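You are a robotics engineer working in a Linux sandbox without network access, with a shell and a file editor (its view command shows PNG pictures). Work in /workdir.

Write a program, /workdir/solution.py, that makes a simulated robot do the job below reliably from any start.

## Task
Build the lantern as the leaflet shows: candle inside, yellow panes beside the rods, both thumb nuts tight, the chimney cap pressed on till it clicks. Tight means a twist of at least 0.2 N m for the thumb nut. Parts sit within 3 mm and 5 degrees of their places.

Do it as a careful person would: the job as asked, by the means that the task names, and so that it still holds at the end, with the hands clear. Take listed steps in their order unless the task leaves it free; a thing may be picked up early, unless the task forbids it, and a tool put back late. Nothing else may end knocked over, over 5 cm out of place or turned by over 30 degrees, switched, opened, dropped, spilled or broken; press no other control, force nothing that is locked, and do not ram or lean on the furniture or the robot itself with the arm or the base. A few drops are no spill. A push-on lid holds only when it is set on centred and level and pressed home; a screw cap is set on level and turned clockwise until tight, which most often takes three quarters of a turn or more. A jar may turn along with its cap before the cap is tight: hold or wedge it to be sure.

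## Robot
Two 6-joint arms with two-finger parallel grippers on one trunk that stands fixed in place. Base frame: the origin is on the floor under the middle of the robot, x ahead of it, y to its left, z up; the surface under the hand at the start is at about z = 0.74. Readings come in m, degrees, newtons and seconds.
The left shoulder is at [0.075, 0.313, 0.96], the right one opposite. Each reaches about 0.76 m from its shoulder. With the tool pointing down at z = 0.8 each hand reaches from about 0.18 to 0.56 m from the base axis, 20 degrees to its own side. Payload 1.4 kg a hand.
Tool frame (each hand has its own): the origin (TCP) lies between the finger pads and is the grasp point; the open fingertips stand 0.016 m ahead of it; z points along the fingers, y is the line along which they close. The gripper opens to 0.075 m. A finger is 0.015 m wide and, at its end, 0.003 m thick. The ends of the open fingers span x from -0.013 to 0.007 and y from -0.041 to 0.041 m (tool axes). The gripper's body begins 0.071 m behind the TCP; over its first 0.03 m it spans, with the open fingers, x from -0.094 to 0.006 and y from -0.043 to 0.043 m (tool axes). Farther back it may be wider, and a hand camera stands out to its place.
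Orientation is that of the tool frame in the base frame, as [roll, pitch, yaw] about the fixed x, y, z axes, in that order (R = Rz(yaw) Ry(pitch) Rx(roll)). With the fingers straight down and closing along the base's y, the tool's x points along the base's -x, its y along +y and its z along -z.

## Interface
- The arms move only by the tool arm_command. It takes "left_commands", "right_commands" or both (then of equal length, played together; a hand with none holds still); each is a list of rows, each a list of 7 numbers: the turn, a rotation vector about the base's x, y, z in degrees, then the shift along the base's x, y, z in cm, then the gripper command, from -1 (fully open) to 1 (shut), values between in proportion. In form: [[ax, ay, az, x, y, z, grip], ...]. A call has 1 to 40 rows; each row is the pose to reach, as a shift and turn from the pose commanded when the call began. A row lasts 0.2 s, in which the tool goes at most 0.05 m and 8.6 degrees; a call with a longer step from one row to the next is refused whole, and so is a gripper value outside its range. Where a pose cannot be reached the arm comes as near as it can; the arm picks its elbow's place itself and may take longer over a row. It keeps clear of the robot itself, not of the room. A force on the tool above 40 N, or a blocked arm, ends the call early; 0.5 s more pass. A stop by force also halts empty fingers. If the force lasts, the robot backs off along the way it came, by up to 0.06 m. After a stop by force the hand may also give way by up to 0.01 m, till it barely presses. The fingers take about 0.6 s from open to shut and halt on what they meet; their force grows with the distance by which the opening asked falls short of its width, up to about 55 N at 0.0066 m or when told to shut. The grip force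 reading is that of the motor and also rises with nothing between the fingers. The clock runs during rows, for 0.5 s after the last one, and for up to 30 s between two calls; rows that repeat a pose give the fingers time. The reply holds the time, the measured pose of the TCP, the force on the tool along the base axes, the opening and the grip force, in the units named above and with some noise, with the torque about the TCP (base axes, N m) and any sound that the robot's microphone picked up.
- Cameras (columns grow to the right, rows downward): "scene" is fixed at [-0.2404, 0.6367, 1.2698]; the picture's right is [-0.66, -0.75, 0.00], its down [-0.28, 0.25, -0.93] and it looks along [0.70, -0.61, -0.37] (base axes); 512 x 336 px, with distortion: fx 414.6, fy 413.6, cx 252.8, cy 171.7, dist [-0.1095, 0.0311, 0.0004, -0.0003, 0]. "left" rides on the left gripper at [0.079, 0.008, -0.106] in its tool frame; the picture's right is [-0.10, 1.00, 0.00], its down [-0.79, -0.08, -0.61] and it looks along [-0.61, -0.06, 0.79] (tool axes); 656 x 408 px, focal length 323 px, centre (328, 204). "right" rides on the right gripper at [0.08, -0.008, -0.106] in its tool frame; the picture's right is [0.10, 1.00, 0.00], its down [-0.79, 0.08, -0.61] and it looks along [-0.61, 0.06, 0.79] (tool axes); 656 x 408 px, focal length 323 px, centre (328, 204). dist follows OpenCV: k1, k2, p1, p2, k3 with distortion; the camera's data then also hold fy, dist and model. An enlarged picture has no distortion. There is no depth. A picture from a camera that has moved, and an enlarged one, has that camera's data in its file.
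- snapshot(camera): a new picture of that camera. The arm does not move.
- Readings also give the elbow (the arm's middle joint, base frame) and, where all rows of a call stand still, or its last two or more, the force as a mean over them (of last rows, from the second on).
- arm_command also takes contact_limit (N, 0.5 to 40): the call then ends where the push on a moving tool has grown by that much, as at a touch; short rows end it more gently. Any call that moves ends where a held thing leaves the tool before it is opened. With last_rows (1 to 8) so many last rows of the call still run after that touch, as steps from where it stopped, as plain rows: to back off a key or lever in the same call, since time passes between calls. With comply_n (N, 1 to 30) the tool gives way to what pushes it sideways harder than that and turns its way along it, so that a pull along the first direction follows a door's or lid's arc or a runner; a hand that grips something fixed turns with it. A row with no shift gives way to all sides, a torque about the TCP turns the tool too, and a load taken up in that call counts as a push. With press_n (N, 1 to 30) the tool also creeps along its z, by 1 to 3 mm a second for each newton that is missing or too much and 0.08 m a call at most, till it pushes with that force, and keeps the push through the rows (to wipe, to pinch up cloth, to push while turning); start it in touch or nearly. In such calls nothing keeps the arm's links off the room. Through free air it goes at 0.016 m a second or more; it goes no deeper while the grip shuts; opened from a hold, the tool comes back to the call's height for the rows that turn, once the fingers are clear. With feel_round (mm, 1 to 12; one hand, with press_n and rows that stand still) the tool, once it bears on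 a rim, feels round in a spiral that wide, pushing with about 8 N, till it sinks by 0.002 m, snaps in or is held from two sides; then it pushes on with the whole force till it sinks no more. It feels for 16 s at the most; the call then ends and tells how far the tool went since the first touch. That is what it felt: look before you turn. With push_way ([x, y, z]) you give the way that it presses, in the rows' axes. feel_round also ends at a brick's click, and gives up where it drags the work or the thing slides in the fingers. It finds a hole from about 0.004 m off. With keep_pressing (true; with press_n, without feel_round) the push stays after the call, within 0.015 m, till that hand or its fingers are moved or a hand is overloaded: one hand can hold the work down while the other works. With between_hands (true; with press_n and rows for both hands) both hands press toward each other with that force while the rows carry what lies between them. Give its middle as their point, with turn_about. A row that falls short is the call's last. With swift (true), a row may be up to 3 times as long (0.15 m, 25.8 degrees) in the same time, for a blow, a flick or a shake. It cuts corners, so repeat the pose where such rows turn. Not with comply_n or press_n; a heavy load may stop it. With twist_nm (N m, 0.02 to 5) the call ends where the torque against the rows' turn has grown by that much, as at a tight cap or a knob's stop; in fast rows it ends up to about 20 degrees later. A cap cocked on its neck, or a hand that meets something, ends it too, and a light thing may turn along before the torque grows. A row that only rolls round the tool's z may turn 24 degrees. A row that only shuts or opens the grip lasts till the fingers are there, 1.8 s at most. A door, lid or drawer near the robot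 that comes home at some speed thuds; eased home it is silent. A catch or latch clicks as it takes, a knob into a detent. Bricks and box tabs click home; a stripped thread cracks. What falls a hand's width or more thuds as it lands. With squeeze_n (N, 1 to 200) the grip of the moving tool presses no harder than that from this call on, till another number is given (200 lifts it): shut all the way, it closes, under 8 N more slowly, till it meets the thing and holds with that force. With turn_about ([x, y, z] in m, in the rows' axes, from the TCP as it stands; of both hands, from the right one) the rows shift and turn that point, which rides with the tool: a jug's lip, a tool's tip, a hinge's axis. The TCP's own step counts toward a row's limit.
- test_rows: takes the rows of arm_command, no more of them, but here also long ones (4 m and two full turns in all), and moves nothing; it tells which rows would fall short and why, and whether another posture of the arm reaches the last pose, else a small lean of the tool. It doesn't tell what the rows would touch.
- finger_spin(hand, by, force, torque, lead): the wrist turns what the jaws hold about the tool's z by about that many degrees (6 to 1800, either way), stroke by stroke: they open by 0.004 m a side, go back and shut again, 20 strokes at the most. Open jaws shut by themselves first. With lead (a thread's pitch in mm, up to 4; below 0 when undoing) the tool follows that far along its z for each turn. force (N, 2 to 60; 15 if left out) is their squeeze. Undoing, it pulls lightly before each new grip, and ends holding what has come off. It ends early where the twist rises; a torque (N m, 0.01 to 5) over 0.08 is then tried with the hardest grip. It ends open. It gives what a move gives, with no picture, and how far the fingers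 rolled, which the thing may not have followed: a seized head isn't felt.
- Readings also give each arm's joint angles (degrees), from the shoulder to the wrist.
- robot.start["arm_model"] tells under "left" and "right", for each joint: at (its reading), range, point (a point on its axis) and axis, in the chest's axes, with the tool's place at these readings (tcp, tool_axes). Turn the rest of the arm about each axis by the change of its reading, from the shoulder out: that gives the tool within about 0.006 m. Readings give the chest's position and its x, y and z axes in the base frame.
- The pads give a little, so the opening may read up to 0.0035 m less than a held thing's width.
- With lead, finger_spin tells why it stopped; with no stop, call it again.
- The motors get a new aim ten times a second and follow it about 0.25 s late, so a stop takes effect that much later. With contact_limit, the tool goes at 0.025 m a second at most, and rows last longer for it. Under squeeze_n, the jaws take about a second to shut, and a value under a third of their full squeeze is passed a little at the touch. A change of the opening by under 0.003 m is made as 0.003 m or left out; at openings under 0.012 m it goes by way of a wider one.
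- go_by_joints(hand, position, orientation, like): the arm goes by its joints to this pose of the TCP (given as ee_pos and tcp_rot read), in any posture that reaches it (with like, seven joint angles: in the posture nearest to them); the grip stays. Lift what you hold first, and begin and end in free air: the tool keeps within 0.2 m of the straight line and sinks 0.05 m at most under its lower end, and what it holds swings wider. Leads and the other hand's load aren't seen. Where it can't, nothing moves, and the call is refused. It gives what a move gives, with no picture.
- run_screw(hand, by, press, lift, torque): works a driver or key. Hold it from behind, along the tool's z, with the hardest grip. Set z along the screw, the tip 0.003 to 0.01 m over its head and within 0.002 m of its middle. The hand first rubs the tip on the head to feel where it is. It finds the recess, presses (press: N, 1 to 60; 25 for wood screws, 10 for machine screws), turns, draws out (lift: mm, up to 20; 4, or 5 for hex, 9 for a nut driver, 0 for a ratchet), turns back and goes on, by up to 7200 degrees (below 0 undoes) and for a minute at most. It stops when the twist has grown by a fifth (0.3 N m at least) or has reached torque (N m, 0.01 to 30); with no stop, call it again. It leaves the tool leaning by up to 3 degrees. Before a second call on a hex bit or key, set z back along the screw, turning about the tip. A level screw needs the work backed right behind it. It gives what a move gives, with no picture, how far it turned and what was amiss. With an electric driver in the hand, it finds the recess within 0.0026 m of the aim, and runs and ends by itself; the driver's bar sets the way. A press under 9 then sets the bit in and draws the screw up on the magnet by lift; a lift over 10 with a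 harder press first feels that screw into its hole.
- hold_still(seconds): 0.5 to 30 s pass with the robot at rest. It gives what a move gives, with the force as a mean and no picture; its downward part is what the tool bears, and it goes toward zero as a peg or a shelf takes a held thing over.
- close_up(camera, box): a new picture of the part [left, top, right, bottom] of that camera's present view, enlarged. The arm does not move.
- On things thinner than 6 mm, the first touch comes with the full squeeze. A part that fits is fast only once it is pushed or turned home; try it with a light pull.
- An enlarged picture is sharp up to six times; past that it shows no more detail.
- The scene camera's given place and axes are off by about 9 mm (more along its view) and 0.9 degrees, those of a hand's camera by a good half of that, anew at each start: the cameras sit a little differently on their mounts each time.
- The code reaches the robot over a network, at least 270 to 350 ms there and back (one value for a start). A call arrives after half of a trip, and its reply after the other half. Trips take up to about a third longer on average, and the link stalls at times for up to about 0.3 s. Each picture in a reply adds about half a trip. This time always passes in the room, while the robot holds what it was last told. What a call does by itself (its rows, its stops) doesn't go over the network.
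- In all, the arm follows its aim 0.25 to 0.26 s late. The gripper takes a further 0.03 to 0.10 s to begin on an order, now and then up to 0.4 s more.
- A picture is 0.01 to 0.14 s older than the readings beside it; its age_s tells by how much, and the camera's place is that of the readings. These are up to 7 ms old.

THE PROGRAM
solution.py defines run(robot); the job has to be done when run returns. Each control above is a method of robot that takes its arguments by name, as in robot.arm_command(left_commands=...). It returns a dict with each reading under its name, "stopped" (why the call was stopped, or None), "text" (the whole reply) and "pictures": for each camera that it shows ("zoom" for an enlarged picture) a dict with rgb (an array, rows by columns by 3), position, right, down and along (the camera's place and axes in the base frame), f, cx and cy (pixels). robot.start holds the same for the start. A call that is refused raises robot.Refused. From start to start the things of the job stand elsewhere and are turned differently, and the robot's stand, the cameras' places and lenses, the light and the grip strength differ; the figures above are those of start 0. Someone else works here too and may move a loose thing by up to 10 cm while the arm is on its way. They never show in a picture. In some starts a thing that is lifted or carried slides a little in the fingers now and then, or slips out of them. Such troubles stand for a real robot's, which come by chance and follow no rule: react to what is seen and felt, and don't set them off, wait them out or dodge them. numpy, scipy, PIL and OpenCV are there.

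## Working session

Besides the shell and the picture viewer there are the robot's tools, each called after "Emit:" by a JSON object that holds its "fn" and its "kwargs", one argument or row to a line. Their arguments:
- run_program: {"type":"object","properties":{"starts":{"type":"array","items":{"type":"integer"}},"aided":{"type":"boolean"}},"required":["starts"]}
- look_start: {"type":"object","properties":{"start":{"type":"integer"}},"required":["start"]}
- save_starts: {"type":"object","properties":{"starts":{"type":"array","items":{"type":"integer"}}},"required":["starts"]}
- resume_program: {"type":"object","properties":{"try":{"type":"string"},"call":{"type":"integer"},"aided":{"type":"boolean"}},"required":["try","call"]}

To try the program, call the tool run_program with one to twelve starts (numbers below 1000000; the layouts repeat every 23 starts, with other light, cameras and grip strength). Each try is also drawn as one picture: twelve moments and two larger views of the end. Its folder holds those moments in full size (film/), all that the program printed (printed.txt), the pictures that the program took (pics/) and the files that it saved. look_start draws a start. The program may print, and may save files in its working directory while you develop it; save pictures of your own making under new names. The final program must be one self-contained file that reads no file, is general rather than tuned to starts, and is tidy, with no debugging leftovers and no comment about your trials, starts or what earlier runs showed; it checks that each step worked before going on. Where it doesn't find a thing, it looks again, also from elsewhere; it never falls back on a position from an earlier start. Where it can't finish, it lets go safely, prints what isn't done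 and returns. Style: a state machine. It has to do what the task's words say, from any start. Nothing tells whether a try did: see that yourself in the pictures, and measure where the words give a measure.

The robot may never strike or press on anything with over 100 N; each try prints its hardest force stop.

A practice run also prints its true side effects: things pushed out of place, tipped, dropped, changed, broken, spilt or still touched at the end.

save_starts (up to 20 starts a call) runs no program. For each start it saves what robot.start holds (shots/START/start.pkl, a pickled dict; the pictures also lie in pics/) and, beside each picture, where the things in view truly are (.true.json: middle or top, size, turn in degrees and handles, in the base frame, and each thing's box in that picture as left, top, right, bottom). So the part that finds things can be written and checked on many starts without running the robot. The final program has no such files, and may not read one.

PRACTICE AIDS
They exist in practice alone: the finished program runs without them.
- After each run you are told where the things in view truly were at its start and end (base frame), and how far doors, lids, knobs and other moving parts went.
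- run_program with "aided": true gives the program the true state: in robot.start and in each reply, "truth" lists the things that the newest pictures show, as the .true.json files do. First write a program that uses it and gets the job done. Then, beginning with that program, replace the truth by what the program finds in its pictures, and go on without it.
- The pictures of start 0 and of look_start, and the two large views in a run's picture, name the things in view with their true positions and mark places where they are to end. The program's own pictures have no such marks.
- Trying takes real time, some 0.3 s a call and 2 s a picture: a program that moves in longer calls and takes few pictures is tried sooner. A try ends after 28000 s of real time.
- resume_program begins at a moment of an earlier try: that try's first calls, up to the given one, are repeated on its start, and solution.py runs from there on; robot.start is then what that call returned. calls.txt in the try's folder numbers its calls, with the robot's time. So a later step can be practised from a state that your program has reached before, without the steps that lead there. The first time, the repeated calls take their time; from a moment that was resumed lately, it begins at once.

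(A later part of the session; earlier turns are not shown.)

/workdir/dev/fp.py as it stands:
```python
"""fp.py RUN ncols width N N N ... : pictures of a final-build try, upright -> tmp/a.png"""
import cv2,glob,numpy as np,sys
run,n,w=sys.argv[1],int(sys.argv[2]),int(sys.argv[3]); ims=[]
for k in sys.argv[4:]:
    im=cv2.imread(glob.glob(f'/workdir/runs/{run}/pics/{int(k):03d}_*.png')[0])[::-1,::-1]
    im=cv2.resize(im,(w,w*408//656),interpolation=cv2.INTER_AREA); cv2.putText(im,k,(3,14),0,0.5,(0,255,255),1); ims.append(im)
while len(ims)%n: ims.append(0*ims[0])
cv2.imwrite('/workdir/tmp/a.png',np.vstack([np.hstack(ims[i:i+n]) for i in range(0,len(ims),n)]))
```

Emit:
{"fn": "run_program", "kwargs": {
  "starts": [370,371,372,373,374,375,376,377,378,379,380,381]
}}

```text
start 370: the program ran to its end; ended at 1415 s after 617 calls; force stops 0; side effects: none; picture: runs/074_start370/film.png
truly, at the start (base frame, m): lantern base middle [0.494, 0.018, 0.813], turned -111.0 degrees; grooved post middle [0.603, 0.204, 0.812], turned -81.0 degrees; grooved post middle [0.557, 0.197, 0.812], turned -81.0 degrees; grooved post middle [0.512, 0.189, 0.812], turned -81.0 degrees; grooved post middle [0.466, 0.182, 0.812], turned -81.0 degrees; red glass pane middle [0.584, 0.308, 0.802], turned -81.0 degrees; red glass pane middle [0.539, 0.301, 0.802], turned -81.0 degrees; yellow glass pane middle [0.497, 0.294, 0.802], turned -81.0 degrees; yellow glass pane middle [0.451, 0.287, 0.802], turned -81.0 degrees; pillar candle middle [0.415, -0.225, 0.77], turned 141.0 degrees; lantern roof middle [0.646, -0.326, 0.781], turned 176.0 degrees; thumb nut middle [0.501, -0.243, 0.757], turned 38.0 degrees; thumb nut middle [0.485, -0.287, 0.757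], turned 90.0 degrees; chimney cap middle [0.494, -0.414, 0.752], turned 11.0 degrees; teal t-shirt middle [0.503, 0.539, 0.772], its own corners (two of the hem, then the upper outer ends) [[0.424, 0.535, 0.741], [0.496, 0.543, 0.741], [0.552, 0.441, 0.741], [0.448, 0.616, 0.741]], the middle of its top edge [0.587, 0.517, 0.745], 20% lying open; square parts board middle [0.56, -0.26, 0.745], turned -90.0 degrees
truly, at the end (base frame, m): lantern base middle [0.276, -0.016, 0.813], turned -103.0 degrees; grooved post middle [0.239, 0.044, 0.808], turned -103.0 degrees; grooved post middle [0.216, -0.053, 0.808], turned 167.0 degrees; grooved post middle [0.336, 0.021, 0.808], turned -103.0 degrees; grooved post middle [0.313, -0.076, 0.808], turned -103.0 degrees; red glass pane middle [0.227, -0.004, 0.816], turned -103.0 degrees; red glass pane middle [0.325, -0.028, 0.816], turned -103.0 degrees; yellow glass pane middle [0.287, 0.033, 0.816], turned -13.0 degrees; yellow glass pane middle [0.264, -0.065, 0.816], turned -13.0 degrees; pillar candle middle [0.275, -0.016, 0.794], turned 143.0 degrees; lantern roof middle [0.276, -0.015, 0.901], turned -103.0 degrees; thumb nut middle [0.258, -0.094, 0.882], turned 41.0 degrees; thumb nut middle [0.294, 0.062, 0.882], turned -174.0 degrees; chimney cap middle [0.276, -0.015, 0.936], turned 164.0 degrees; pane stand middle [0.526, 0.256, 0.757], turned -81.0 degrees; square parts board middle [0.56, -0.26, 0.745], turned -90.0 degrees

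start 371: the program ran to its end; ended at 1507 s after 689 calls; force stops 0; side effects: none; picture: runs/074_start371/film.png
truly, at the start (base frame, m): lantern base middle [0.466, 0.041, 0.813], turned -108.0 degrees; grooved post middle [0.62, 0.25, 0.812], turned -91.0 degrees; grooved post middle [0.574, 0.25, 0.812], turned -91.0 degrees; grooved post middle [0.528, 0.251, 0.812], turned -91.0 degrees; grooved post middle [0.482, 0.251, 0.812], turned -91.0 degrees; red glass pane middle [0.619, 0.356, 0.802], turned -91.0 degrees; red glass pane middle [0.573, 0.356, 0.802], turned -91.0 degrees; yellow glass pane middle [0.53, 0.357, 0.802], turned -91.0 degrees; yellow glass pane middle [0.484, 0.357, 0.802], turned -91.0 degrees; pillar candle middle [0.525, -0.171, 0.78], turned 169.0 degrees; lantern roof middle [0.644, -0.244, 0.781], turned 98.0 degrees; thumb nut middle [0.419, -0.192, 0.747], turned 139.0 degrees; thumb nut middle [0.477, -0.231, 0.757], turned 92.0 degrees; chimney cap middle [0.489, -0.341, 0.752], turned -132.0 degrees; striped cloth middle [0.477, -0.515, 0.761], its own corners [[0.583, -0.501, 0.753], [0.55, -0.593, 0.741], [0.472, -0.566, 0.788], [0.414, -0.419, 0.741]], 25% lying open; teal t-shirt middle [0.503, 0.589, 0.772], its own corners (two of the hem, then the upper outer ends) [[0.424, 0.585, 0.741], [0.496, 0.593, 0.741], [0.552, 0.491, 0.741], [0.448, 0.666, 0.741]], the middle of its top edge [0.587, 0.567, 0.745], 20% lying open
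truly, at the end (base frame, m): lantern base middle [0.276, -0.012, 0.813], turned -104.0 degrees; grooved post middle [0.239, 0.048, 0.808], turned -104.0 degrees; grooved post middle [0.215, -0.049, 0.808], turned 166.0 degrees; grooved post middle [0.336, 0.024, 0.808], turned -104.0 degrees; grooved post middle [0.312, -0.073, 0.808], turned -104.0 degrees; red glass pane middle [0.227, 0.0, 0.816], turned 76.0 degrees; red glass pane middle [0.324, -0.025, 0.816], turned 76.0 degrees; yellow glass pane middle [0.288, 0.036, 0.816], turned 166.0 degrees; yellow glass pane middle [0.264, -0.061, 0.816], turned 166.0 degrees; pillar candle middle [0.275, -0.012, 0.794], turned -131.0 degrees; lantern roof middle [0.276, -0.011, 0.901], turned 75.0 degrees; thumb nut middle [0.295, 0.065, 0.882], turned 57.0 degrees; thumb nut middle [0.256, -0.09, 0.882], turned 94.0 degrees; chimney cap middle [0.276, -0.011, 0.936], turned -27.0 degrees; pane stand middle [0.549, 0.315, 0.757], turned -91.0 degrees; striped cloth middle [0.477, -0.515, 0.761], its own corners [[0.583, -0.501, 0.753], [0.55, -0.593, 0.741], [0.472, -0.566, 0.788], [0.414, -0.419, 0.741]], 25% lying open

start 372: the program ran to its end; ended at 1799 s after 840 calls; force stops 0; side effects: none; picture: runs/074_start372/film.png
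truly, at the start (base frame, m): lantern base middle [0.464, 0.115, 0.813], turned -102.0 degrees; grooved post middle [0.599, 0.283, 0.812], turned -93.0 degrees; grooved post middle [0.553, 0.285, 0.812], turned -93.0 degrees; grooved post middle [0.507, 0.288, 0.812], turned -93.0 degrees; grooved post middle [0.461, 0.29, 0.812], turned -93.0 degrees; red glass pane middle [0.602, 0.389, 0.802], turned -93.0 degrees; red glass pane middle [0.556, 0.391, 0.802], turned -93.0 degrees; yellow glass pane middle [0.514, 0.393, 0.802], turned -93.0 degrees; yellow glass pane middle [0.468, 0.396, 0.802], turned -93.0 degrees; pillar candle middle [0.401, -0.082, 0.77], turned 16.0 degrees; lantern roof middle [0.626, -0.247, 0.781], turned -57.0 degrees; thumb nut middle [0.459, -0.099, 0.757], turned -152.0 degrees; thumb nut middle [0.485, -0.187, 0.757], turned 90.0 degrees; chimney cap middle [0.471, -0.319, 0.752], turned 43.0 degrees; striped cloth middle [0.477, -0.465, 0.761], its own corners [[0.583, -0.451, 0.753], [0.55, -0.543, 0.741], [0.472, -0.516, 0.788], [0.414, -0.369, 0.741]], 25% lying open; teal t-shirt middle [0.503, 0.639, 0.772], its own corners (two of the hem, then the upper outer ends) [[0.424, 0.635, 0.741], [0.496, 0.643, 0.741], [0.552, 0.541, 0.741], [0.448, 0.716, 0.741]], the middle of its top edge [0.587, 0.616, 0.745], 20% lying open
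truly, at the end (base frame, m): lantern base middle [0.284, -0.007, 0.813], turned -103.0 degrees; grooved post middle [0.247, 0.053, 0.808], turned -103.0 degrees; grooved post middle [0.224, -0.045, 0.808], turned 167.0 degrees; grooved post middle [0.344, 0.03, 0.808], turned -103.0 degrees; grooved post middle [0.322, -0.067, 0.808], turned -103.0 degrees; red glass pane middle [0.236, 0.004, 0.816], turned 77.0 degrees; red glass pane middle [0.333, -0.018, 0.816], turned 77.0 degrees; yellow glass pane middle [0.296, 0.041, 0.816], turned 167.0 degrees; yellow glass pane middle [0.273, -0.056, 0.816], turned 167.0 degrees; pillar candle middle [0.284, -0.007, 0.794], turned 49.0 degrees; lantern roof middle [0.285, -0.008, 0.901], turned -103.0 degrees; thumb nut middle [0.302, 0.071, 0.882], turned 33.0 degrees; thumb nut middle [0.267, -0.085, 0.882], turned 135.0 degrees; chimney cap middle [0.285, -0.008, 0.936], turned 119.0 degrees; striped cloth middle [0.477, -0.465, 0.761], its own corners [[0.583, -0.451, 0.753], [0.55, -0.543, 0.741], [0.472, -0.516, 0.788], [0.414, -0.369, 0.741]], 25% lying open; pane stand middle [0.538, 0.354, 0.757], turned -93.0 degrees

start 373: the program ran to its end; ended at 1599 s after 694 calls; force stops 0; side effects: none; picture: runs/074_start373/film.png
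truly, at the start (base frame, m): lantern base middle [0.505, 0.171, 0.813], turned -76.0 degrees; grooved post middle [0.561, 0.338, 0.812], turned -108.0 degrees; grooved post middle [0.517, 0.352, 0.812], turned -108.0 degrees; grooved post middle [0.473, 0.367, 0.812], turned -108.0 degrees; grooved post middle [0.43, 0.381, 0.812], turned -108.0 degrees; red glass pane middle [0.592, 0.439, 0.802], turned -108.0 degrees; red glass pane middle [0.549, 0.453, 0.802], turned -108.0 degrees; yellow glass pane middle [0.508, 0.467, 0.802], turned -108.0 degrees; yellow glass pane middle [0.464, 0.481, 0.802], turned -108.0 degrees; pillar candle middle [0.397, 0.013, 0.77], turned 75.0 degrees; lantern roof middle [0.595, -0.11, 0.781], turned -90.0 degrees; thumb nut middle [0.383, -0.076, 0.747], turned -153.0 degrees; thumb nut middle [0.485, -0.137, 0.757], turned 90.0 degrees; chimney cap middle [0.466, -0.255, 0.752], turned 95.0 degrees; striped cloth middle [0.477, -0.415, 0.761], its own corners [[0.583, -0.401, 0.753], [0.55, -0.493, 0.741], [0.472, -0.466, 0.788], [0.414, -0.319, 0.741]], 25% lying open; pane stand middle [0.516, 0.422, 0.757], turned -108.0 degrees
truly, at the end (base frame, m): lantern base middle [0.29, -0.016, 0.813], turned -82.0 degrees; grooved post middle [0.233, 0.027, 0.808], turned -172.0 degrees; grooved post middle [0.332, 0.041, 0.808], turned -172.0 degrees; grooved post middle [0.247, -0.072, 0.808], turned -172.0 degrees; grooved post middle [0.346, -0.058, 0.808], turned -172.0 degrees; red glass pane middle [0.24, -0.023, 0.816], turned 98.0 degrees; red glass pane middle [0.339, -0.009, 0.816], turned 98.0 degrees; yellow glass pane middle [0.283, 0.034, 0.816], turned -172.0 degrees; yellow glass pane middle [0.296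, -0.065, 0.816], turned -172.0 degrees; pillar candle middle [0.289, -0.016, 0.794], turned -8.0 degrees; lantern roof middle [0.291, -0.015, 0.901], turned -82.0 degrees; thumb nut middle [0.279, 0.063, 0.882], turned 132.0 degrees; thumb nut middle [0.301, -0.095, 0.882], turned 78.0 degrees; chimney cap middle [0.291, -0.015, 0.936], turned 134.0 degrees; striped cloth middle [0.477, -0.415, 0.761], its own corners [[0.583, -0.401, 0.753], [0.55, -0.493, 0.741], [0.472, -0.466, 0.788], [0.414, -0.319, 0.741]], 25% lying open; pane stand middle [0.523, 0.418, 0.757], turned -109.0 degrees

start 374: the program ran to its end; ended at 1429 s after 649 calls; force stops 0; side effects: none; picture: runs/074_start374/film.png
truly, at the start (base frame, m): lantern base middle [0.489, -0.001, 0.813], turned -61.0 degrees; grooved post middle [0.608, 0.204, 0.812], turned -88.0 degrees; grooved post middle [0.562, 0.202, 0.812], turned -88.0 degrees; grooved post middle [0.516, 0.201, 0.812], turned -88.0 degrees; grooved post middle [0.47, 0.199, 0.812], turned -88.0 degrees; red glass pane middle [0.602, 0.31, 0.802], turned -88.0 degrees; red glass pane middle [0.556, 0.308, 0.802], turned -88.0 degrees; yellow glass pane middle [0.514, 0.307, 0.802], turned -88.0 degrees; yellow glass pane middle [0.468, 0.305, 0.802], turned -88.0 degrees; pillar candle middle [0.394, -0.208, 0.77], turned 93.0 degrees; lantern roof middle [0.653, -0.309, 0.781], turned 152.0 degrees; thumb nut middle [0.388, -0.264, 0.747], turned 54.0 degrees; thumb nut middle [0.485, -0.287, 0.757], turned 90.0 degrees; chimney cap middle [0.464, -0.413, 0.752], turned -77.0 degrees; teal t-shirt middle [0.503, 0.539, 0.772], its own corners (two of the hem, then the upper outer ends)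 [[0.424, 0.535, 0.741], [0.496, 0.543, 0.741], [0.552, 0.441, 0.741], [0.448, 0.616, 0.741]], the middle of its top edge [0.587, 0.516, 0.745], 20% lying open; square parts board middle [0.56, -0.26, 0.745], turned -90.0 degrees
truly, at the end (base frame, m): lantern base middle [0.285, -0.015, 0.813], turned -82.0 degrees; grooved post middle [0.229, 0.028, 0.808], turned -172.0 degrees; grooved post middle [0.328, 0.042, 0.808], turned -172.0 degrees; grooved post middle [0.242, -0.071, 0.808], turned -172.0 degrees; grooved post middle [0.341, -0.058, 0.808], turned -173.0 degrees; red glass pane middle [0.236, -0.021, 0.816], turned 98.0 degrees; red glass pane middle [0.335, -0.008, 0.816], turned 97.0 degrees; yellow glass pane middle [0.278, 0.034, 0.816], turned -172.0 degrees; yellow glass pane middle [0.292, -0.065, 0.816], turned -172.0 degrees; pillar candle middle [0.285, -0.015, 0.794], turned 116.0 degrees; lantern roof middle [0.284, -0.014, 0.901], turned -82.0 degrees; thumb nut middle [0.275, 0.065, 0.882], turned -171.0 degrees; thumb nut middle [0.296, -0.094, 0.882], turned 106.0 degrees; chimney cap middle [0.284, -0.014, 0.936], turned 8.0 degrees; pane stand middle [0.542, 0.266, 0.757], turned -87.0 degrees; square parts board middle [0.56, -0.26, 0.745], turned -90.0 degrees

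start 375: the program ran to its end; ended at 1488 s after 633 calls; force stops 0; side effects: none; picture: runs/074_start375/film.png
truly, at the start (base frame, m): lantern base middle [0.485, 0.052, 0.813], turned -77.0 degrees; grooved post middle [0.617, 0.247, 0.812], turned -86.0 degrees; grooved post middle [0.571, 0.244, 0.812], turned -86.0 degrees; grooved post middle [0.525, 0.241, 0.812], turned -86.0 degrees; grooved post middle [0.479, 0.238, 0.812], turned -86.0 degrees; red glass pane middle [0.608, 0.353, 0.802], turned -86.0 degrees; red glass pane middle [0.562, 0.35, 0.802], turned -86.0 degrees; yellow glass pane middle [0.52, 0.347, 0.802], turned -86.0 degrees; yellow glass pane middle [0.474, 0.344, 0.802], turned -86.0 degrees; pillar candle middle [0.584, -0.063, 0.759], turned 2.0 degrees; lantern roof middle [0.638, -0.214, 0.781], turned 4.0 degrees; thumb nut middle [0.411, -0.189, 0.747], turned 102.0 degrees; thumb nut middle [0.48, -0.237, 0.757], turned 89.0 degrees; chimney cap middle [0.457, -0.328, 0.759], turned -173.0 degrees; teal t-shirt middle [0.503, 0.589, 0.772], its own corners (two of the hem, then the upper outer ends) [[0.424, 0.585, 0.741], [0.496, 0.593, 0.741], [0.552, 0.491, 0.741], [0.448, 0.666, 0.741]], the middle of its top edge [0.587, 0.566, 0.745], 20% lying open; pane stand middle [0.544, 0.308, 0.757], turned -86.0 degrees
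truly, at the end (base frame, m): lantern base middle [0.281, -0.015, 0.813], turned -80.0 degrees; grooved post middle [0.223, 0.026, 0.808], turned -170.0 degrees; grooved post middle [0.321, 0.044, 0.808], turned -170.0 degrees; grooved post middle [0.24, -0.073, 0.808], turned -170.0 degrees; grooved post middle [0.339, -0.055, 0.808], turned -170.0 degrees; red glass pane middle [0.231, -0.023, 0.816], turned 100.0 degrees; red glass pane middle [0.33, -0.005, 0.816], turned 100.0 degrees; yellow glass pane middle [0.272, 0.034, 0.816], turned -170.0 degrees; yellow glass pane middle [0.29, -0.064, 0.816], turned -170.0 degrees; pillar candle middle [0.28, -0.014, 0.794], turned 105.0 degrees; lantern roof middle [0.28, -0.013, 0.901], turned 101.0 degrees; thumb nut middle [0.267, 0.064, 0.882], turned -167.0 degrees; thumb nut middle [0.295, -0.093, 0.882], turned 91.0 degrees; chimney cap middle [0.28, -0.013, 0.936], turned -39.0 degrees; pane stand middle [0.546, 0.308, 0.757], turned -86.0 degrees; striped cloth middle [0.476, -0.515, 0.761], its own corners [[0.583, -0.501, 0.753], [0.55, -0.593, 0.741], [0.47, -0.563, 0.769], [0.414, -0.419, 0.741]], 26% lying open

start 376: the program ran to its end; ended at 1415 s after 620 calls; force stops 0; side effects: none; picture: runs/074_start376/film.png
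truly, at the start (base frame, m): lantern base middle [0.507, -0.074, 0.813], turned -76.0 degrees; grooved post middle [0.518, 0.149, 0.812], turned -104.0 degrees; grooved post middle [0.473, 0.16, 0.812], turned -104.0 degrees; grooved post middle [0.429, 0.171, 0.812], turned -104.0 degrees; red glass pane middle [0.587, 0.241, 0.802], turned -104.0 degrees; red glass pane middle [0.542, 0.252, 0.802], turned -104.0 degrees; yellow glass pane middle [0.501, 0.262, 0.802], turned -104.0 degrees; yellow glass pane middle [0.456, 0.274, 0.802], turned -104.0 degrees; pillar candle middle [0.485, -0.23, 0.78], turned 90.0 degrees; lantern roof middle [0.605, -0.326, 0.781], turned 95.0 degrees; thumb nut middle [0.422, -0.277, 0.747], turned -50.0 degrees; thumb nut middle [0.485, -0.337, 0.757], turned 90.0 degrees; chimney cap middle [0.523, -0.458, 0.752], turned -180.0 degrees; teal t-shirt middle [0.503, 0.489, 0.772], its own corners (two of the hem, then the upper outer ends) [[0.424, 0.485, 0.741], [0.496, 0.493, 0.741], [0.552, 0.391, 0.741], [0.448, 0.566, 0.741]], the middle of its top edge [0.587, 0.467, 0.745], 20% lying open; striped cloth middle [0.477, -0.615, 0.761], its own corners [[0.583, -0.601, 0.753], [0.55, -0.693, 0.741], [0.472, -0.666, 0.788], [0.414, -0.519, 0.741]], 25% lying open; pane stand middle [0.512, 0.218, 0.757], turned -104.0 degrees
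truly, at the end (base frame, m): lantern base middle [0.28, -0.019, 0.813], turned -82.0 degrees; grooved post middle [0.223, 0.023, 0.808], turned -172.0 degrees; grooved post middle [0.323, 0.037, 0.808], turned -172.0 degrees; grooved post middle [0.237, -0.076, 0.808], turned -172.0 degrees; grooved post middle [0.337, -0.062, 0.808], turned -172.0 degrees; red glass pane middle [0.231, -0.027, 0.816], turned 98.0 degrees; red glass pane middle [0.33, -0.013, 0.816], turned 98.0 degrees; yellow glass pane middle [0.273, 0.03, 0.816], turned -172.0 degrees; yellow glass pane middle [0.287, -0.069, 0.816], turned -172.0 degrees; pillar candle middle [0.279, -0.02, 0.794], turned 113.0 degrees; lantern roof middle [0.281, -0.02, 0.901], turned 98.0 degrees; thumb nut middle [0.269, 0.06, 0.882], turned 72.0 degrees; thumb nut middle [0.291, -0.099, 0.882], turned 48.0 degrees; chimney cap middle [0.281, -0.02, 0.936], turned -82.0 degrees; pane stand middle [0.514, 0.217, 0.757], turned -104.0 degrees; teal t-shirt middle [0.503, 0.489, 0.772], its own corners (two of the hem, then the upper outer ends) [[0.424, 0.485, 0.741], [0.496, 0.493, 0.741], [0.552, 0.391, 0.741], [0.448, 0.566, 0.741]], the middle of its top edge [0.587, 0.467, 0.745], 20% lying open
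fetch: the nut is not where it was

start 377: the program ran to its end; ended at 1480 s after 640 calls; force stops 0; side effects: none; picture: runs/074_start377/film.png
truly, at the start (base frame, m): lantern base middle [0.474, -0.025, 0.813], turned -109.0 degrees; grooved post middle [0.627, 0.155, 0.812], turned -86.0 degrees; grooved post middle [0.581, 0.152, 0.812], turned -86.0 degrees; grooved post middle [0.536, 0.148, 0.812], turned -86.0 degrees; grooved post middle [0.49, 0.145, 0.812], turned -86.0 degrees; red glass pane middle [0.618, 0.261, 0.802], turned -86.0 degrees; red glass pane middle [0.572, 0.257, 0.802], turned -86.0 degrees; yellow glass pane middle [0.529, 0.254, 0.802], turned -86.0 degrees; yellow glass pane middle [0.483, 0.251, 0.802], turned -86.0 degrees; pillar candle middle [0.503, -0.219, 0.78], turned -22.0 degrees; lantern roof middle [0.655, -0.337, 0.781], turned -167.0 degrees; thumb nut middle [0.43, -0.25, 0.747], turned 96.0 degrees; thumb nut middle [0.485, -0.337, 0.757], turned 90.0 degrees; chimney cap middle [0.412, -0.391, 0.752], turned 111.0 degrees; teal t-shirt middle [0.503, 0.489, 0.772], its own corners (two of the hem, then the upper outer ends) [[0.424, 0.485, 0.741], [0.496, 0.493, 0.741], [0.552, 0.391, 0.741], [0.448, 0.566, 0.741]], the middle of its top edge [0.587, 0.466, 0.745], 20% lying open; square parts board middle [0.56, -0.31, 0.745], turned -90.0 degrees
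truly, at the end (base frame, m): lantern base middle [0.283, -0.012, 0.813], turned -101.0 degrees; grooved post middle [0.243, 0.047, 0.808], turned 169.0 degrees; grooved post middle [0.225, -0.051, 0.808], turned 169.0 degrees; grooved post middle [0.342, 0.028, 0.808], turned -100.0 degrees; grooved post middle [0.323, -0.07, 0.808], turned 169.0 degrees; red glass pane middle [0.234, -0.002, 0.816], turned -100.0 degrees; red glass pane middle [0.332, -0.021, 0.816], turned -101.0 degrees; yellow glass pane middle [0.292, 0.037, 0.816], turned -11.0 degrees; yellow glass pane middle [0.274, -0.061, 0.816], turned -11.0 degrees; pillar candle middle [0.283, -0.011, 0.794], turned 26.0 degrees; lantern roof middle [0.284, -0.011, 0.901], turned -101.0 degrees; thumb nut middle [0.298, 0.067, 0.882], turned -127.0 degrees; thumb nut middle [0.269, -0.09, 0.882], turned 113.0 degrees; chimney cap middle [0.284, -0.011, 0.936], turned -172.0 degrees; teal t-shirt middle [0.503, 0.489, 0.772], its own corners (two of the hem, then the upper outer ends) [[0.424, 0.485, 0.741], [0.496, 0.493, 0.741], [0.552, 0.391, 0.741], [0.448, 0.566, 0.741]], the middle of its top edge [0.587, 0.466, 0.745], 20% lying open; square parts board middle [0.56, -0.31, 0.745], turned -90.0 degrees
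fetch: the candle is not where it was

start 378: the program ran to its end; ended at 1510 s after 657 calls; force stops 0; side effects: none; picture: runs/074_start378/film.png
truly, at the start (base frame, m): lantern base middle [0.487, 0.006, 0.813], turned -124.0 degrees; grooved post middle [0.599, 0.184, 0.812], turned -95.0 degrees; grooved post middle [0.554, 0.188, 0.812], turned -95.0 degrees; grooved post middle [0.508, 0.192, 0.812], turned -95.0 degrees; grooved post middle [0.462, 0.196, 0.812], turned -95.0 degrees; red glass pane middle [0.607, 0.29, 0.802], turned -95.0 degrees; red glass pane middle [0.561, 0.294, 0.802], turned -95.0 degrees; yellow glass pane middle [0.519, 0.297, 0.802], turned -95.0 degrees; yellow glass pane middle [0.473, 0.301, 0.802], turned -95.0 degrees; pillar candle middle [0.483, -0.23, 0.78], turned 42.0 degrees; lantern roof middle [0.595, -0.26, 0.781], turned -90.0 degrees; thumb nut middle [0.39, -0.253, 0.747], turned -32.0 degrees; thumb nut middle [0.485, -0.287, 0.757], turned 90.0 degrees; chimney cap middle [0.518, -0.417, 0.752], turned -178.0 degrees; square parts board middle [0.56, -0.26, 0.745], turned -90.0 degrees; teal t-shirt middle [0.503, 0.539, 0.772], its own corners (two of the hem, then the upper outer ends) [[0.424, 0.535, 0.741], [0.496, 0.543, 0.741], [0.552, 0.441, 0.741], [0.448, 0.616, 0.741]], the middle of its top edge [0.587, 0.516, 0.745], 20% lying open
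truly, at the end (base frame, m): lantern base middle [0.289, -0.014, 0.813], turned -106.0 degrees; grooved post middle [0.255, 0.048, 0.808], turned -107.0 degrees; grooved post middle [0.227, -0.048, 0.808], turned 164.0 degrees; grooved post middle [0.351, 0.02, 0.808], turned -106.0 degrees; grooved post middle [0.323, -0.076, 0.808], turned -107.0 degrees; red glass pane middle [0.241, 0.0, 0.816], turned 73.0 degrees; red glass pane middle [0.336, -0.028, 0.816], turned 74.0 degrees; yellow glass pane middle [0.303, 0.034, 0.816], turned 164.0 degrees; yellow glass pane middle [0.275, -0.062, 0.816], turned 163.0 degrees; pillar candle middle [0.288, -0.013, 0.794], turned 116.0 degrees; lantern roof middle [0.289, -0.013, 0.901], turned -106.0 degrees; thumb nut middle [0.266, -0.091, 0.882], turned 93.0 degrees; chimney cap middle [0.289, -0.013, 0.936], turned -77.0 degrees; pane stand middle [0.539, 0.253, 0.757], turned -94.0 degrees; square parts board middle [0.56, -0.26, 0.745], turned -90.0 degrees; teal t-shirt middle [0.503, 0.539, 0.772], its own corners (two of the hem, then the upper outer ends) [[0.424, 0.535, 0.741], [0.496, 0.543, 0.741], [0.552, 0.441, 0.741], [0.448, 0.616, 0.741]], the middle of its top edge [0.587, 0.516, 0.745], 20% lying open
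insert: left hand out of reach, approached as far as the arm can

start 379: the program ran to its end; ended at 1561 s after 691 calls; force stops 0; side effects: none; picture: runs/074_start379/film.png
truly, at the start (base frame, m): lantern base middle [0.498, -0.049, 0.813], turned -79.0 degrees; grooved post middle [0.595, 0.124, 0.812], turned -101.0 degrees; grooved post middle [0.549, 0.132, 0.812], turned -101.0 degrees; grooved post middle [0.504, 0.141, 0.812], turned -101.0 degrees; grooved post middle [0.459, 0.149, 0.812], turned -101.0 degrees; red glass pane middle [0.613, 0.228, 0.802], turned -101.0 degrees; red glass pane middle [0.568, 0.237, 0.802], turned -101.0 degrees; yellow glass pane middle [0.526, 0.245, 0.802], turned -101.0 degrees; yellow glass pane middle [0.48, 0.253, 0.802], turned -101.0 degrees; pillar candle middle [0.429, -0.198, 0.77], turned -148.0 degrees; lantern roof middle [0.614, -0.35, 0.781], turned -101.0 degrees; thumb nut middle [0.39, -0.312, 0.747], turned 171.0 degrees; thumb nut middle [0.485, -0.337, 0.757], turned 90.0 degrees; chimney cap middle [0.478, -0.418, 0.762], turned -95.0 degrees; teal t-shirt middle [0.503, 0.489, 0.772], its own corners (two of the hem, then the upper outer ends) [[0.424, 0.485, 0.741], [0.496, 0.493, 0.741], [0.552, 0.391, 0.741], [0.448, 0.566, 0.741]], the middle of its top edge [0.587, 0.466, 0.745], 20% lying open; striped cloth middle [0.477, -0.615, 0.761], its own corners [[0.583, -0.601, 0.753], [0.55, -0.693, 0.741], [0.472, -0.666, 0.788], [0.414, -0.519, 0.741]], 25% lying open
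truly, at the end (base frame, m): lantern base middle [0.292, -0.019, 0.813], turned -91.0 degrees; grooved post middle [0.243, 0.032, 0.808], turned 179.0 degrees; grooved post middle [0.343, 0.03, 0.808], turned 179.0 degrees; grooved post middle [0.242, -0.068, 0.808], turned 179.0 degrees; grooved post middle [0.342, -0.07, 0.808], turned 179.0 degrees; red glass pane middle [0.242, -0.018, 0.816], turned 89.0 degrees; red glass pane middle [0.342, -0.02, 0.816], turned 89.0 degrees; yellow glass pane middle [0.293, 0.031, 0.816], turned 179.0 degrees; yellow glass pane middle [0.291, -0.069, 0.816], turned 179.0 degrees; pillar candle middle [0.292, -0.019, 0.794], turned -140.0 degrees; lantern roof middle [0.293, -0.02, 0.901], turned -91.0 degrees; thumb nut middle [0.294, 0.061, 0.882], turned 78.0 degrees; thumb nut middle [0.291, -0.099, 0.882], turned 141.0 degrees; chimney cap middle [0.293, -0.02, 0.936], turned -20.0 degrees; teal t-shirt middle [0.503, 0.489, 0.772], its own corners (two of the hem, then the upper outer ends) [[0.424, 0.485, 0.741], [0.496, 0.493, 0.741], [0.552, 0.391, 0.741], [0.448, 0.566, 0.741]], the middle of its top edge [0.587, 0.466, 0.745], 20% lying open; pane stand middle [0.543, 0.199, 0.757], turned -100.0 degrees

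start 380: the program ran to its end; ended at 1466 s after 643 calls; force stops 0; side effects: none; picture: runs/074_start380/film.png
truly, at the start (base frame, m): lantern base middle [0.491, 0.025, 0.813], turned -77.0 degrees; grooved post middle [0.582, 0.187, 0.812], turned -93.0 degrees; grooved post middle [0.536, 0.189, 0.812], turned -93.0 degrees; grooved post middle [0.49, 0.191, 0.812], turned -93.0 degrees; grooved post middle [0.444, 0.193, 0.812], turned -93.0 degrees; red glass pane middle [0.585, 0.293, 0.802], turned -93.0 degrees; red glass pane middle [0.539, 0.295, 0.802], turned -93.0 degrees; yellow glass pane middle [0.496, 0.297, 0.802], turned -93.0 degrees; yellow glass pane middle [0.451, 0.299, 0.802], turned -93.0 degrees; pillar candle middle [0.478, -0.107, 0.759], turned -180.0 degrees; lantern roof middle [0.607, -0.308, 0.781], turned 80.0 degrees; thumb nut middle [0.438, -0.242, 0.752], turned -88.0 degrees; chimney cap middle [0.45, -0.394, 0.752], turned 44.0 degrees; striped cloth middle [0.477, -0.565, 0.761], its own corners [[0.583, -0.551, 0.753], [0.55, -0.643, 0.741], [0.472, -0.616, 0.788], [0.414, -0.469, 0.741]], 25% lying open; teal t-shirt middle [0.503, 0.539, 0.772], its own corners (two of the hem, then the upper outer ends) [[0.424, 0.535, 0.741], [0.496, 0.543, 0.741], [0.552, 0.441, 0.741], [0.448, 0.616, 0.741]], the middle of its top edge [0.587, 0.517, 0.745], 20% lying open; pane stand middle [0.516, 0.256, 0.757], turned -93.0 degrees
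truly, at the end (base frame, m): lantern base middle [0.294, -0.014, 0.813], turned -82.0 degrees; grooved post middle [0.237, 0.029, 0.808], turned -172.0 degrees; grooved post middle [0.336, 0.043, 0.808], turned -171.0 degrees; grooved post middle [0.251, -0.07, 0.808], turned -172.0 degrees; grooved post middle [0.35, -0.056, 0.808], turned -172.0 degrees; red glass pane middle [0.244, -0.021, 0.816], turned 98.0 degrees; red glass pane middle [0.343, -0.007, 0.816], turned 98.0 degrees; yellow glass pane middle [0.286, 0.035, 0.816], turned -172.0 degrees; yellow glass pane middle [0.301, -0.064, 0.816], turned -172.0 degrees; pillar candle middle [0.293, -0.014, 0.794], turned -109.0 degrees; lantern roof middle [0.295, -0.014, 0.901], turned 98.0 degrees; thumb nut middle [0.305, -0.093, 0.882], turned 40.0 degrees; thumb nut middle [0.282, 0.065, 0.882], turned 14.0 degrees; chimney cap middle [0.295, -0.014, 0.936], turned 66.0 degrees; pane stand middle [0.518, 0.255, 0.757], turned -92.0 degrees; square parts board middle [0.56, -0.26, 0.745], turned -90.0 degrees

start 381: the program ran to its end; ended at 1490 s after 647 calls; force stops 0; side effects: none; picture: runs/074_start381/film.png
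truly, at the start (base frame, m): lantern base middle [0.468, -0.032, 0.813], turned -92.0 degrees; grooved post middle [0.607, 0.132, 0.812], turned -98.0 degrees; grooved post middle [0.561, 0.138, 0.812], turned -98.0 degrees; grooved post middle [0.516, 0.145, 0.812], turned -98.0 degrees; grooved post middle [0.47, 0.151, 0.812], turned -98.0 degrees; red glass pane middle [0.62, 0.237, 0.802], turned -98.0 degrees; red glass pane middle [0.574, 0.244, 0.802], turned -98.0 degrees; yellow glass pane middle [0.532, 0.249, 0.802], turned -98.0 degrees; yellow glass pane middle [0.486, 0.256, 0.802], turned -98.0 degrees; pillar candle middle [0.504, -0.177, 0.77], turned 95.0 degrees; lantern roof middle [0.628, -0.333, 0.781], turned -73.0 degrees; thumb nut middle [0.441, -0.283, 0.749], turned -89.0 degrees; thumb nut middle [0.485, -0.337, 0.757], turned 90.0 degrees; chimney cap middle [0.467, -0.403, 0.762], turned 92.0 degrees; teal t-shirt middle [0.503, 0.489, 0.772], its own corners (two of the hem, then the upper outer ends) [[0.424, 0.485, 0.741], [0.496, 0.493, 0.741], [0.552, 0.391, 0.741], [0.448, 0.566, 0.741]], the middle of its top edge [0.587, 0.467, 0.745], 20% lying open; pane stand middle [0.548, 0.207, 0.757], turned -98.0 degrees
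truly, at the end (base frame, m): lantern base middle [0.282, -0.018, 0.813], turned -91.0 degrees; grooved post middle [0.233, 0.033, 0.808], turned 179.0 degrees; grooved post middle [0.332, 0.032, 0.808], turned 179.0 degrees; grooved post middle [0.231, -0.067, 0.808], turned 180.0 degrees; grooved post middle [0.331, -0.068, 0.808], turned 180.0 degrees; red glass pane middle [0.232, -0.017, 0.816], turned 89.0 degrees; red glass pane middle [0.332, -0.018, 0.816], turned 90.0 degrees; yellow glass pane middle [0.282, 0.032, 0.816], turned 180.0 degrees; yellow glass pane middle [0.281, -0.068, 0.816], turned 179.0 degrees; pillar candle middle [0.281, -0.018, 0.794], turned 125.0 degrees; lantern roof middle [0.283, -0.017, 0.901], turned -91.0 degrees; thumb nut middle [0.281, -0.098, 0.882], turned -72.0 degrees; thumb nut middle [0.283, 0.062, 0.882], turned 78.0 degrees; chimney cap middle [0.283, -0.017, 0.936], turned 151.0 degrees; teal t-shirt middle [0.503, 0.489, 0.772], its own corners (two of the hem, then the upper outer ends) [[0.424, 0.485, 0.741], [0.496, 0.493, 0.741], [0.552, 0.391, 0.741], [0.448, 0.566, 0.741]], the middle of its top edge [0.587, 0.467, 0.745], 20% lying open; square parts board middle [0.561, -0.309, 0.745], turned -90.0 degrees
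```

```bash
cd /workdir; cmp solution.py old/final_C.py && echo same; for d in runs/074_*; do echo "$d: $(cat $d/printed.txt 2>/dev/null | tr '\n' ';')"; done; ls runs/074_start378/pics | grep png | tail -24 | tr '\n' ' '; ls runs/074_start378/film
```

```text
same
runs/074_start370: 
runs/074_start371: 
runs/074_start372: 
runs/074_start373: 
runs/074_start374: 
runs/074_start375: 
runs/074_start376: fetch: the nut is not where it was;
runs/074_start377: fetch: the candle is not where it was;
runs/074_start378: insert: left hand out of reach, approached as far as the arm can;
runs/074_start379: 
runs/074_start380: 
runs/074_start381: 
540_zoom.png 542_zoom.png 545_zoom.png 552_zoom.png 553_zoom.png 556_zoom.png 557_zoom.png 657_zoom.png 660_zoom.png 661_zoom.png 662_zoom.png 664_zoom.png 667_zoom.png 669_zoom.png 676_zoom.png 677_zoom.png 682_zoom.png 683_zoom.png 706_zoom.png 709_zoom.png 710_zoom.png 711_zoom.png 713_zoom.png 715_zoom.png 00_0s.png
01_40s.png
02_105s.png
03_154s.png
04_229s.png
05_327s.png
06_529s.png
07_734s.png
08_908s.png
09_1063s.png
10_1311s.png
11_1510s.png
```

View /workdir/runs/074_start378/film.png

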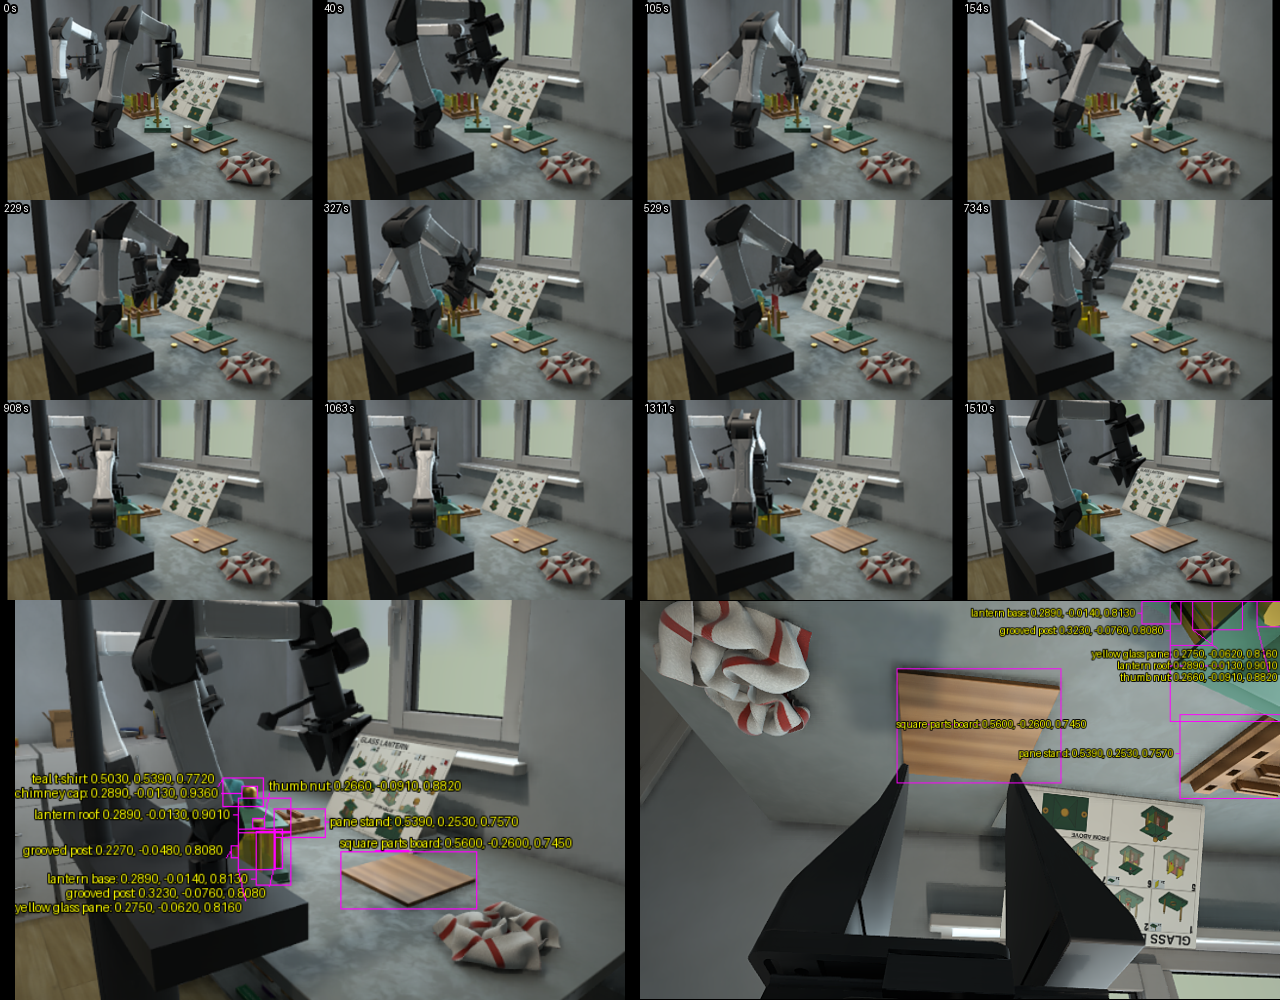

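```bash
cd /workdir; python3 dev/fp.py 074_start378 3 520 706 709 710 711 713 715
```

```text
(no output)
```

View /workdir/tmp/a.png

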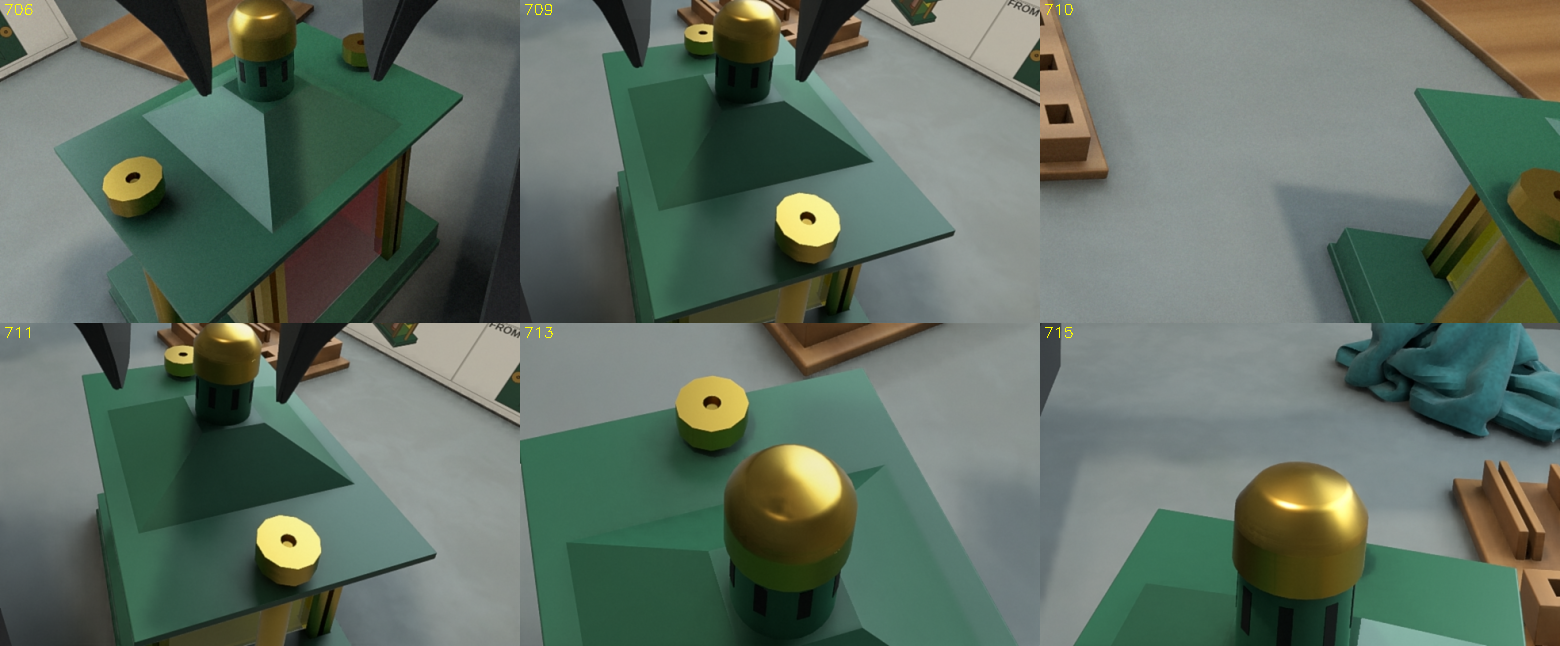

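```bash
cd /workdir; cat > tmp/m074.py <<'EOF'
import numpy as np
# base x y yaw | posts | red | yellow | candle | roof | nuts | cap   (mm, from the run's reply)
D={
370:"276 -16 -103|239 44 216 -53 336 21 313 -76|227 -4 325 -28|287 33 264 -65|275 -16|276 -15|258 -94 294 62|276 -15",
371:"276 -12 -104|239 48 215 -49 336 24 312 -73|227 0 324 -25|288 36 264 -61|275 -12|276 -11|295 65 256 -90|276 -11",
372:"284 -7 -103|247 53 224 -45 344 30 322 -67|236 4 333 -18|296 41 273 -56|284 -7|285 -8|302 71 267 -85|285 -8",
373:"290 -16 -82|233 27 332 41 247 -72 346 -58|240 -23 339 -9|283 34 296 -65|289 -16|291 -15|279 63 301 -95|291 -15",
374:"285 -15 -82|229 28 328 42 242 -71 341 -58|236 -21 335 -8|278 34 292 -65|285 -15|284 -14|275 65 296 -94|284 -14",
375:"281 -15 -80|223 26 321 44 240 -73 339 -55|231 -23 330 -5|272 34 290 -64|280 -14|280 -13|267 64 295 -93|280 -13",
376:"280 -19 -82|223 23 323 37 237 -76 337 -62|231 -27 330 -13|273 30 287 -69|279 -20|281 -20|269 60 291 -99|281 -20",
377:"283 -12 -101|243 47 225 -51 342 28 323 -70|234 -2 332 -21|292 37 274 -61|283 -11|284 -11|298 67 269 -90|284 -11",
378:"289 -14 -106|255 48 227 -48 351 20 323 -76|241 0 336 -28|303 34 275 -62|288 -13|289 -13|266 -91|289 -13",
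379:"292 -19 -91|243 32 343 30 242 -68 342 -70|242 -18 342 -20|293 31 291 -69|292 -19|293 -20|294 61 291 -99|293 -20",
380:"294 -14 -82|237 29 336 43 251 -70 350 -56|244 -21 343 -7|286 35 301 -64|293 -14|295 -14|305 -93 282 65|295 -14",
381:"282 -18 -91|233 33 332 32 231 -67 331 -68|232 -17 332 -18|282 32 281 -68|281 -18|283 -17|281 -98 283 62|283 -17"}
P=[(50,50),(0,50),(50,0),(0,0),(0,0),(80,0),(0,0)]
for s,t in D.items():
    b,*r=[np.array(x.split(),float) for x in t.split('|')]; a=np.radians(b[2]); R=np.array([[np.cos(a),-np.sin(a)],[np.sin(a),np.cos(a)]])
    print(s,[round(float(np.linalg.norm(np.abs((v.reshape(-1,2)-b[:2])@R)-p,axis=1).max()),1) for v,p in zip(r,P)])
EOF
python3 tmp/m074.py
for s in 372 378; do echo == $s; awk '{k=substr($4,1,1)} {printf "%s", (k=="a")?".":(k=="c")?"C":"S"} NR%100==0{print " "NR}' runs/074_start$s/calls.txt; echo; done; ls runs/074_start378/pics | grep png | awk -F_ '$1>=225 && $1<=360{print $1}' | tr '\n' ' '
```

```text
370 [0.5, 0.8, 0.8, 1.0, 1.0, 0.1, 1.0]
371 [0.8, 1.0, 0.5, 1.0, 1.0, 0.7, 1.0]
372 [0.5, 0.8, 1.0, 0.0, 1.4, 1.0, 1.4]
373 [0.8, 0.5, 1.1, 1.0, 1.4, 0.3, 1.4]
374 [0.7, 1.1, 0.5, 0.0, 1.4, 1.4, 1.4]
375 [1.2, 1.3, 0.4, 1.4, 2.2, 0.8, 2.2]
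376 [0.8, 1.2, 0.5, 1.4, 1.4, 0.8, 1.4]
377 [0.8, 0.5, 0.5, 1.0, 1.4, 1.4, 1.4]
378 [0.3, 1.1, 0.2, 1.4, 1.0, 1.0, 1.0]
379 [0.9, 0.1, 0.1, 0.0, 1.4, 0.6, 1.4]
380 [0.8, 0.5, 1.2, 1.0, 1.0, 0.9, 1.0]
381 [1.2, 0.9, 0.9, 1.0, 1.4, 0.4, 1.4]
== 372
SS..S.C.C.C.C..C.C.C.C..SS.SSS.C.C.C.C.C.C.C.C.C.C....................C.C......CC...CC...CC.C......C 100
C....CC.....CC....CC.C......CC...CC.CC...CC.C......CC....CC....CC....CC.C..........C.C......CC....CC 200
....CC....CC.C.......CC....CC....CC..C.......CC....CC....CC..C......CC....CC.CC...CC.C......CC..CC.. 300
..CC.C...........C.C......CC...CC....CC.C......CC........CC......................................... 400
.................................................................................................... 500
.................................................................................................... 600
..................................................C..CCC.C..C.C......CC..CC......................... 700
.............................................................................C.CCC.C.C..C......CC... 800
.CC.....CC...................C..CCC.C.C.
== 378
SS..S.C.C.C.C..C.C.C.C..SS.SSS.C.C.C.C.C.C.C.C.C.C...................C.C......CC..CC...CC.C......CC. 100
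...CC....CC.C......CC....CC.....CC.........CC.....CC....CC.C......CC....CC....CC.C..........C.C..... 200
.CC....CC....CC.C.......CC...CC....CC..C.......CC....CC....CC..C......CC....CC....CC..CC....CC.C.... 300
..CC....CC....CC.C..........C.C......CC....CC....CC.C......CC.......CC....CC........................ 400
...............................................................................C..CCC.C.C.C......CC. 500
.CC................................................................................................C 600
..CCC.C.C.C......CC....CC.....................C..CCC.C.C.
228 231 238 239 245 246 251 252 255 264 265 269 270 275 276 280 289 290 295 296 301 302 306 313 314 320 321 326 327 330 331 337 338 340 348 349 354 355 360 
```

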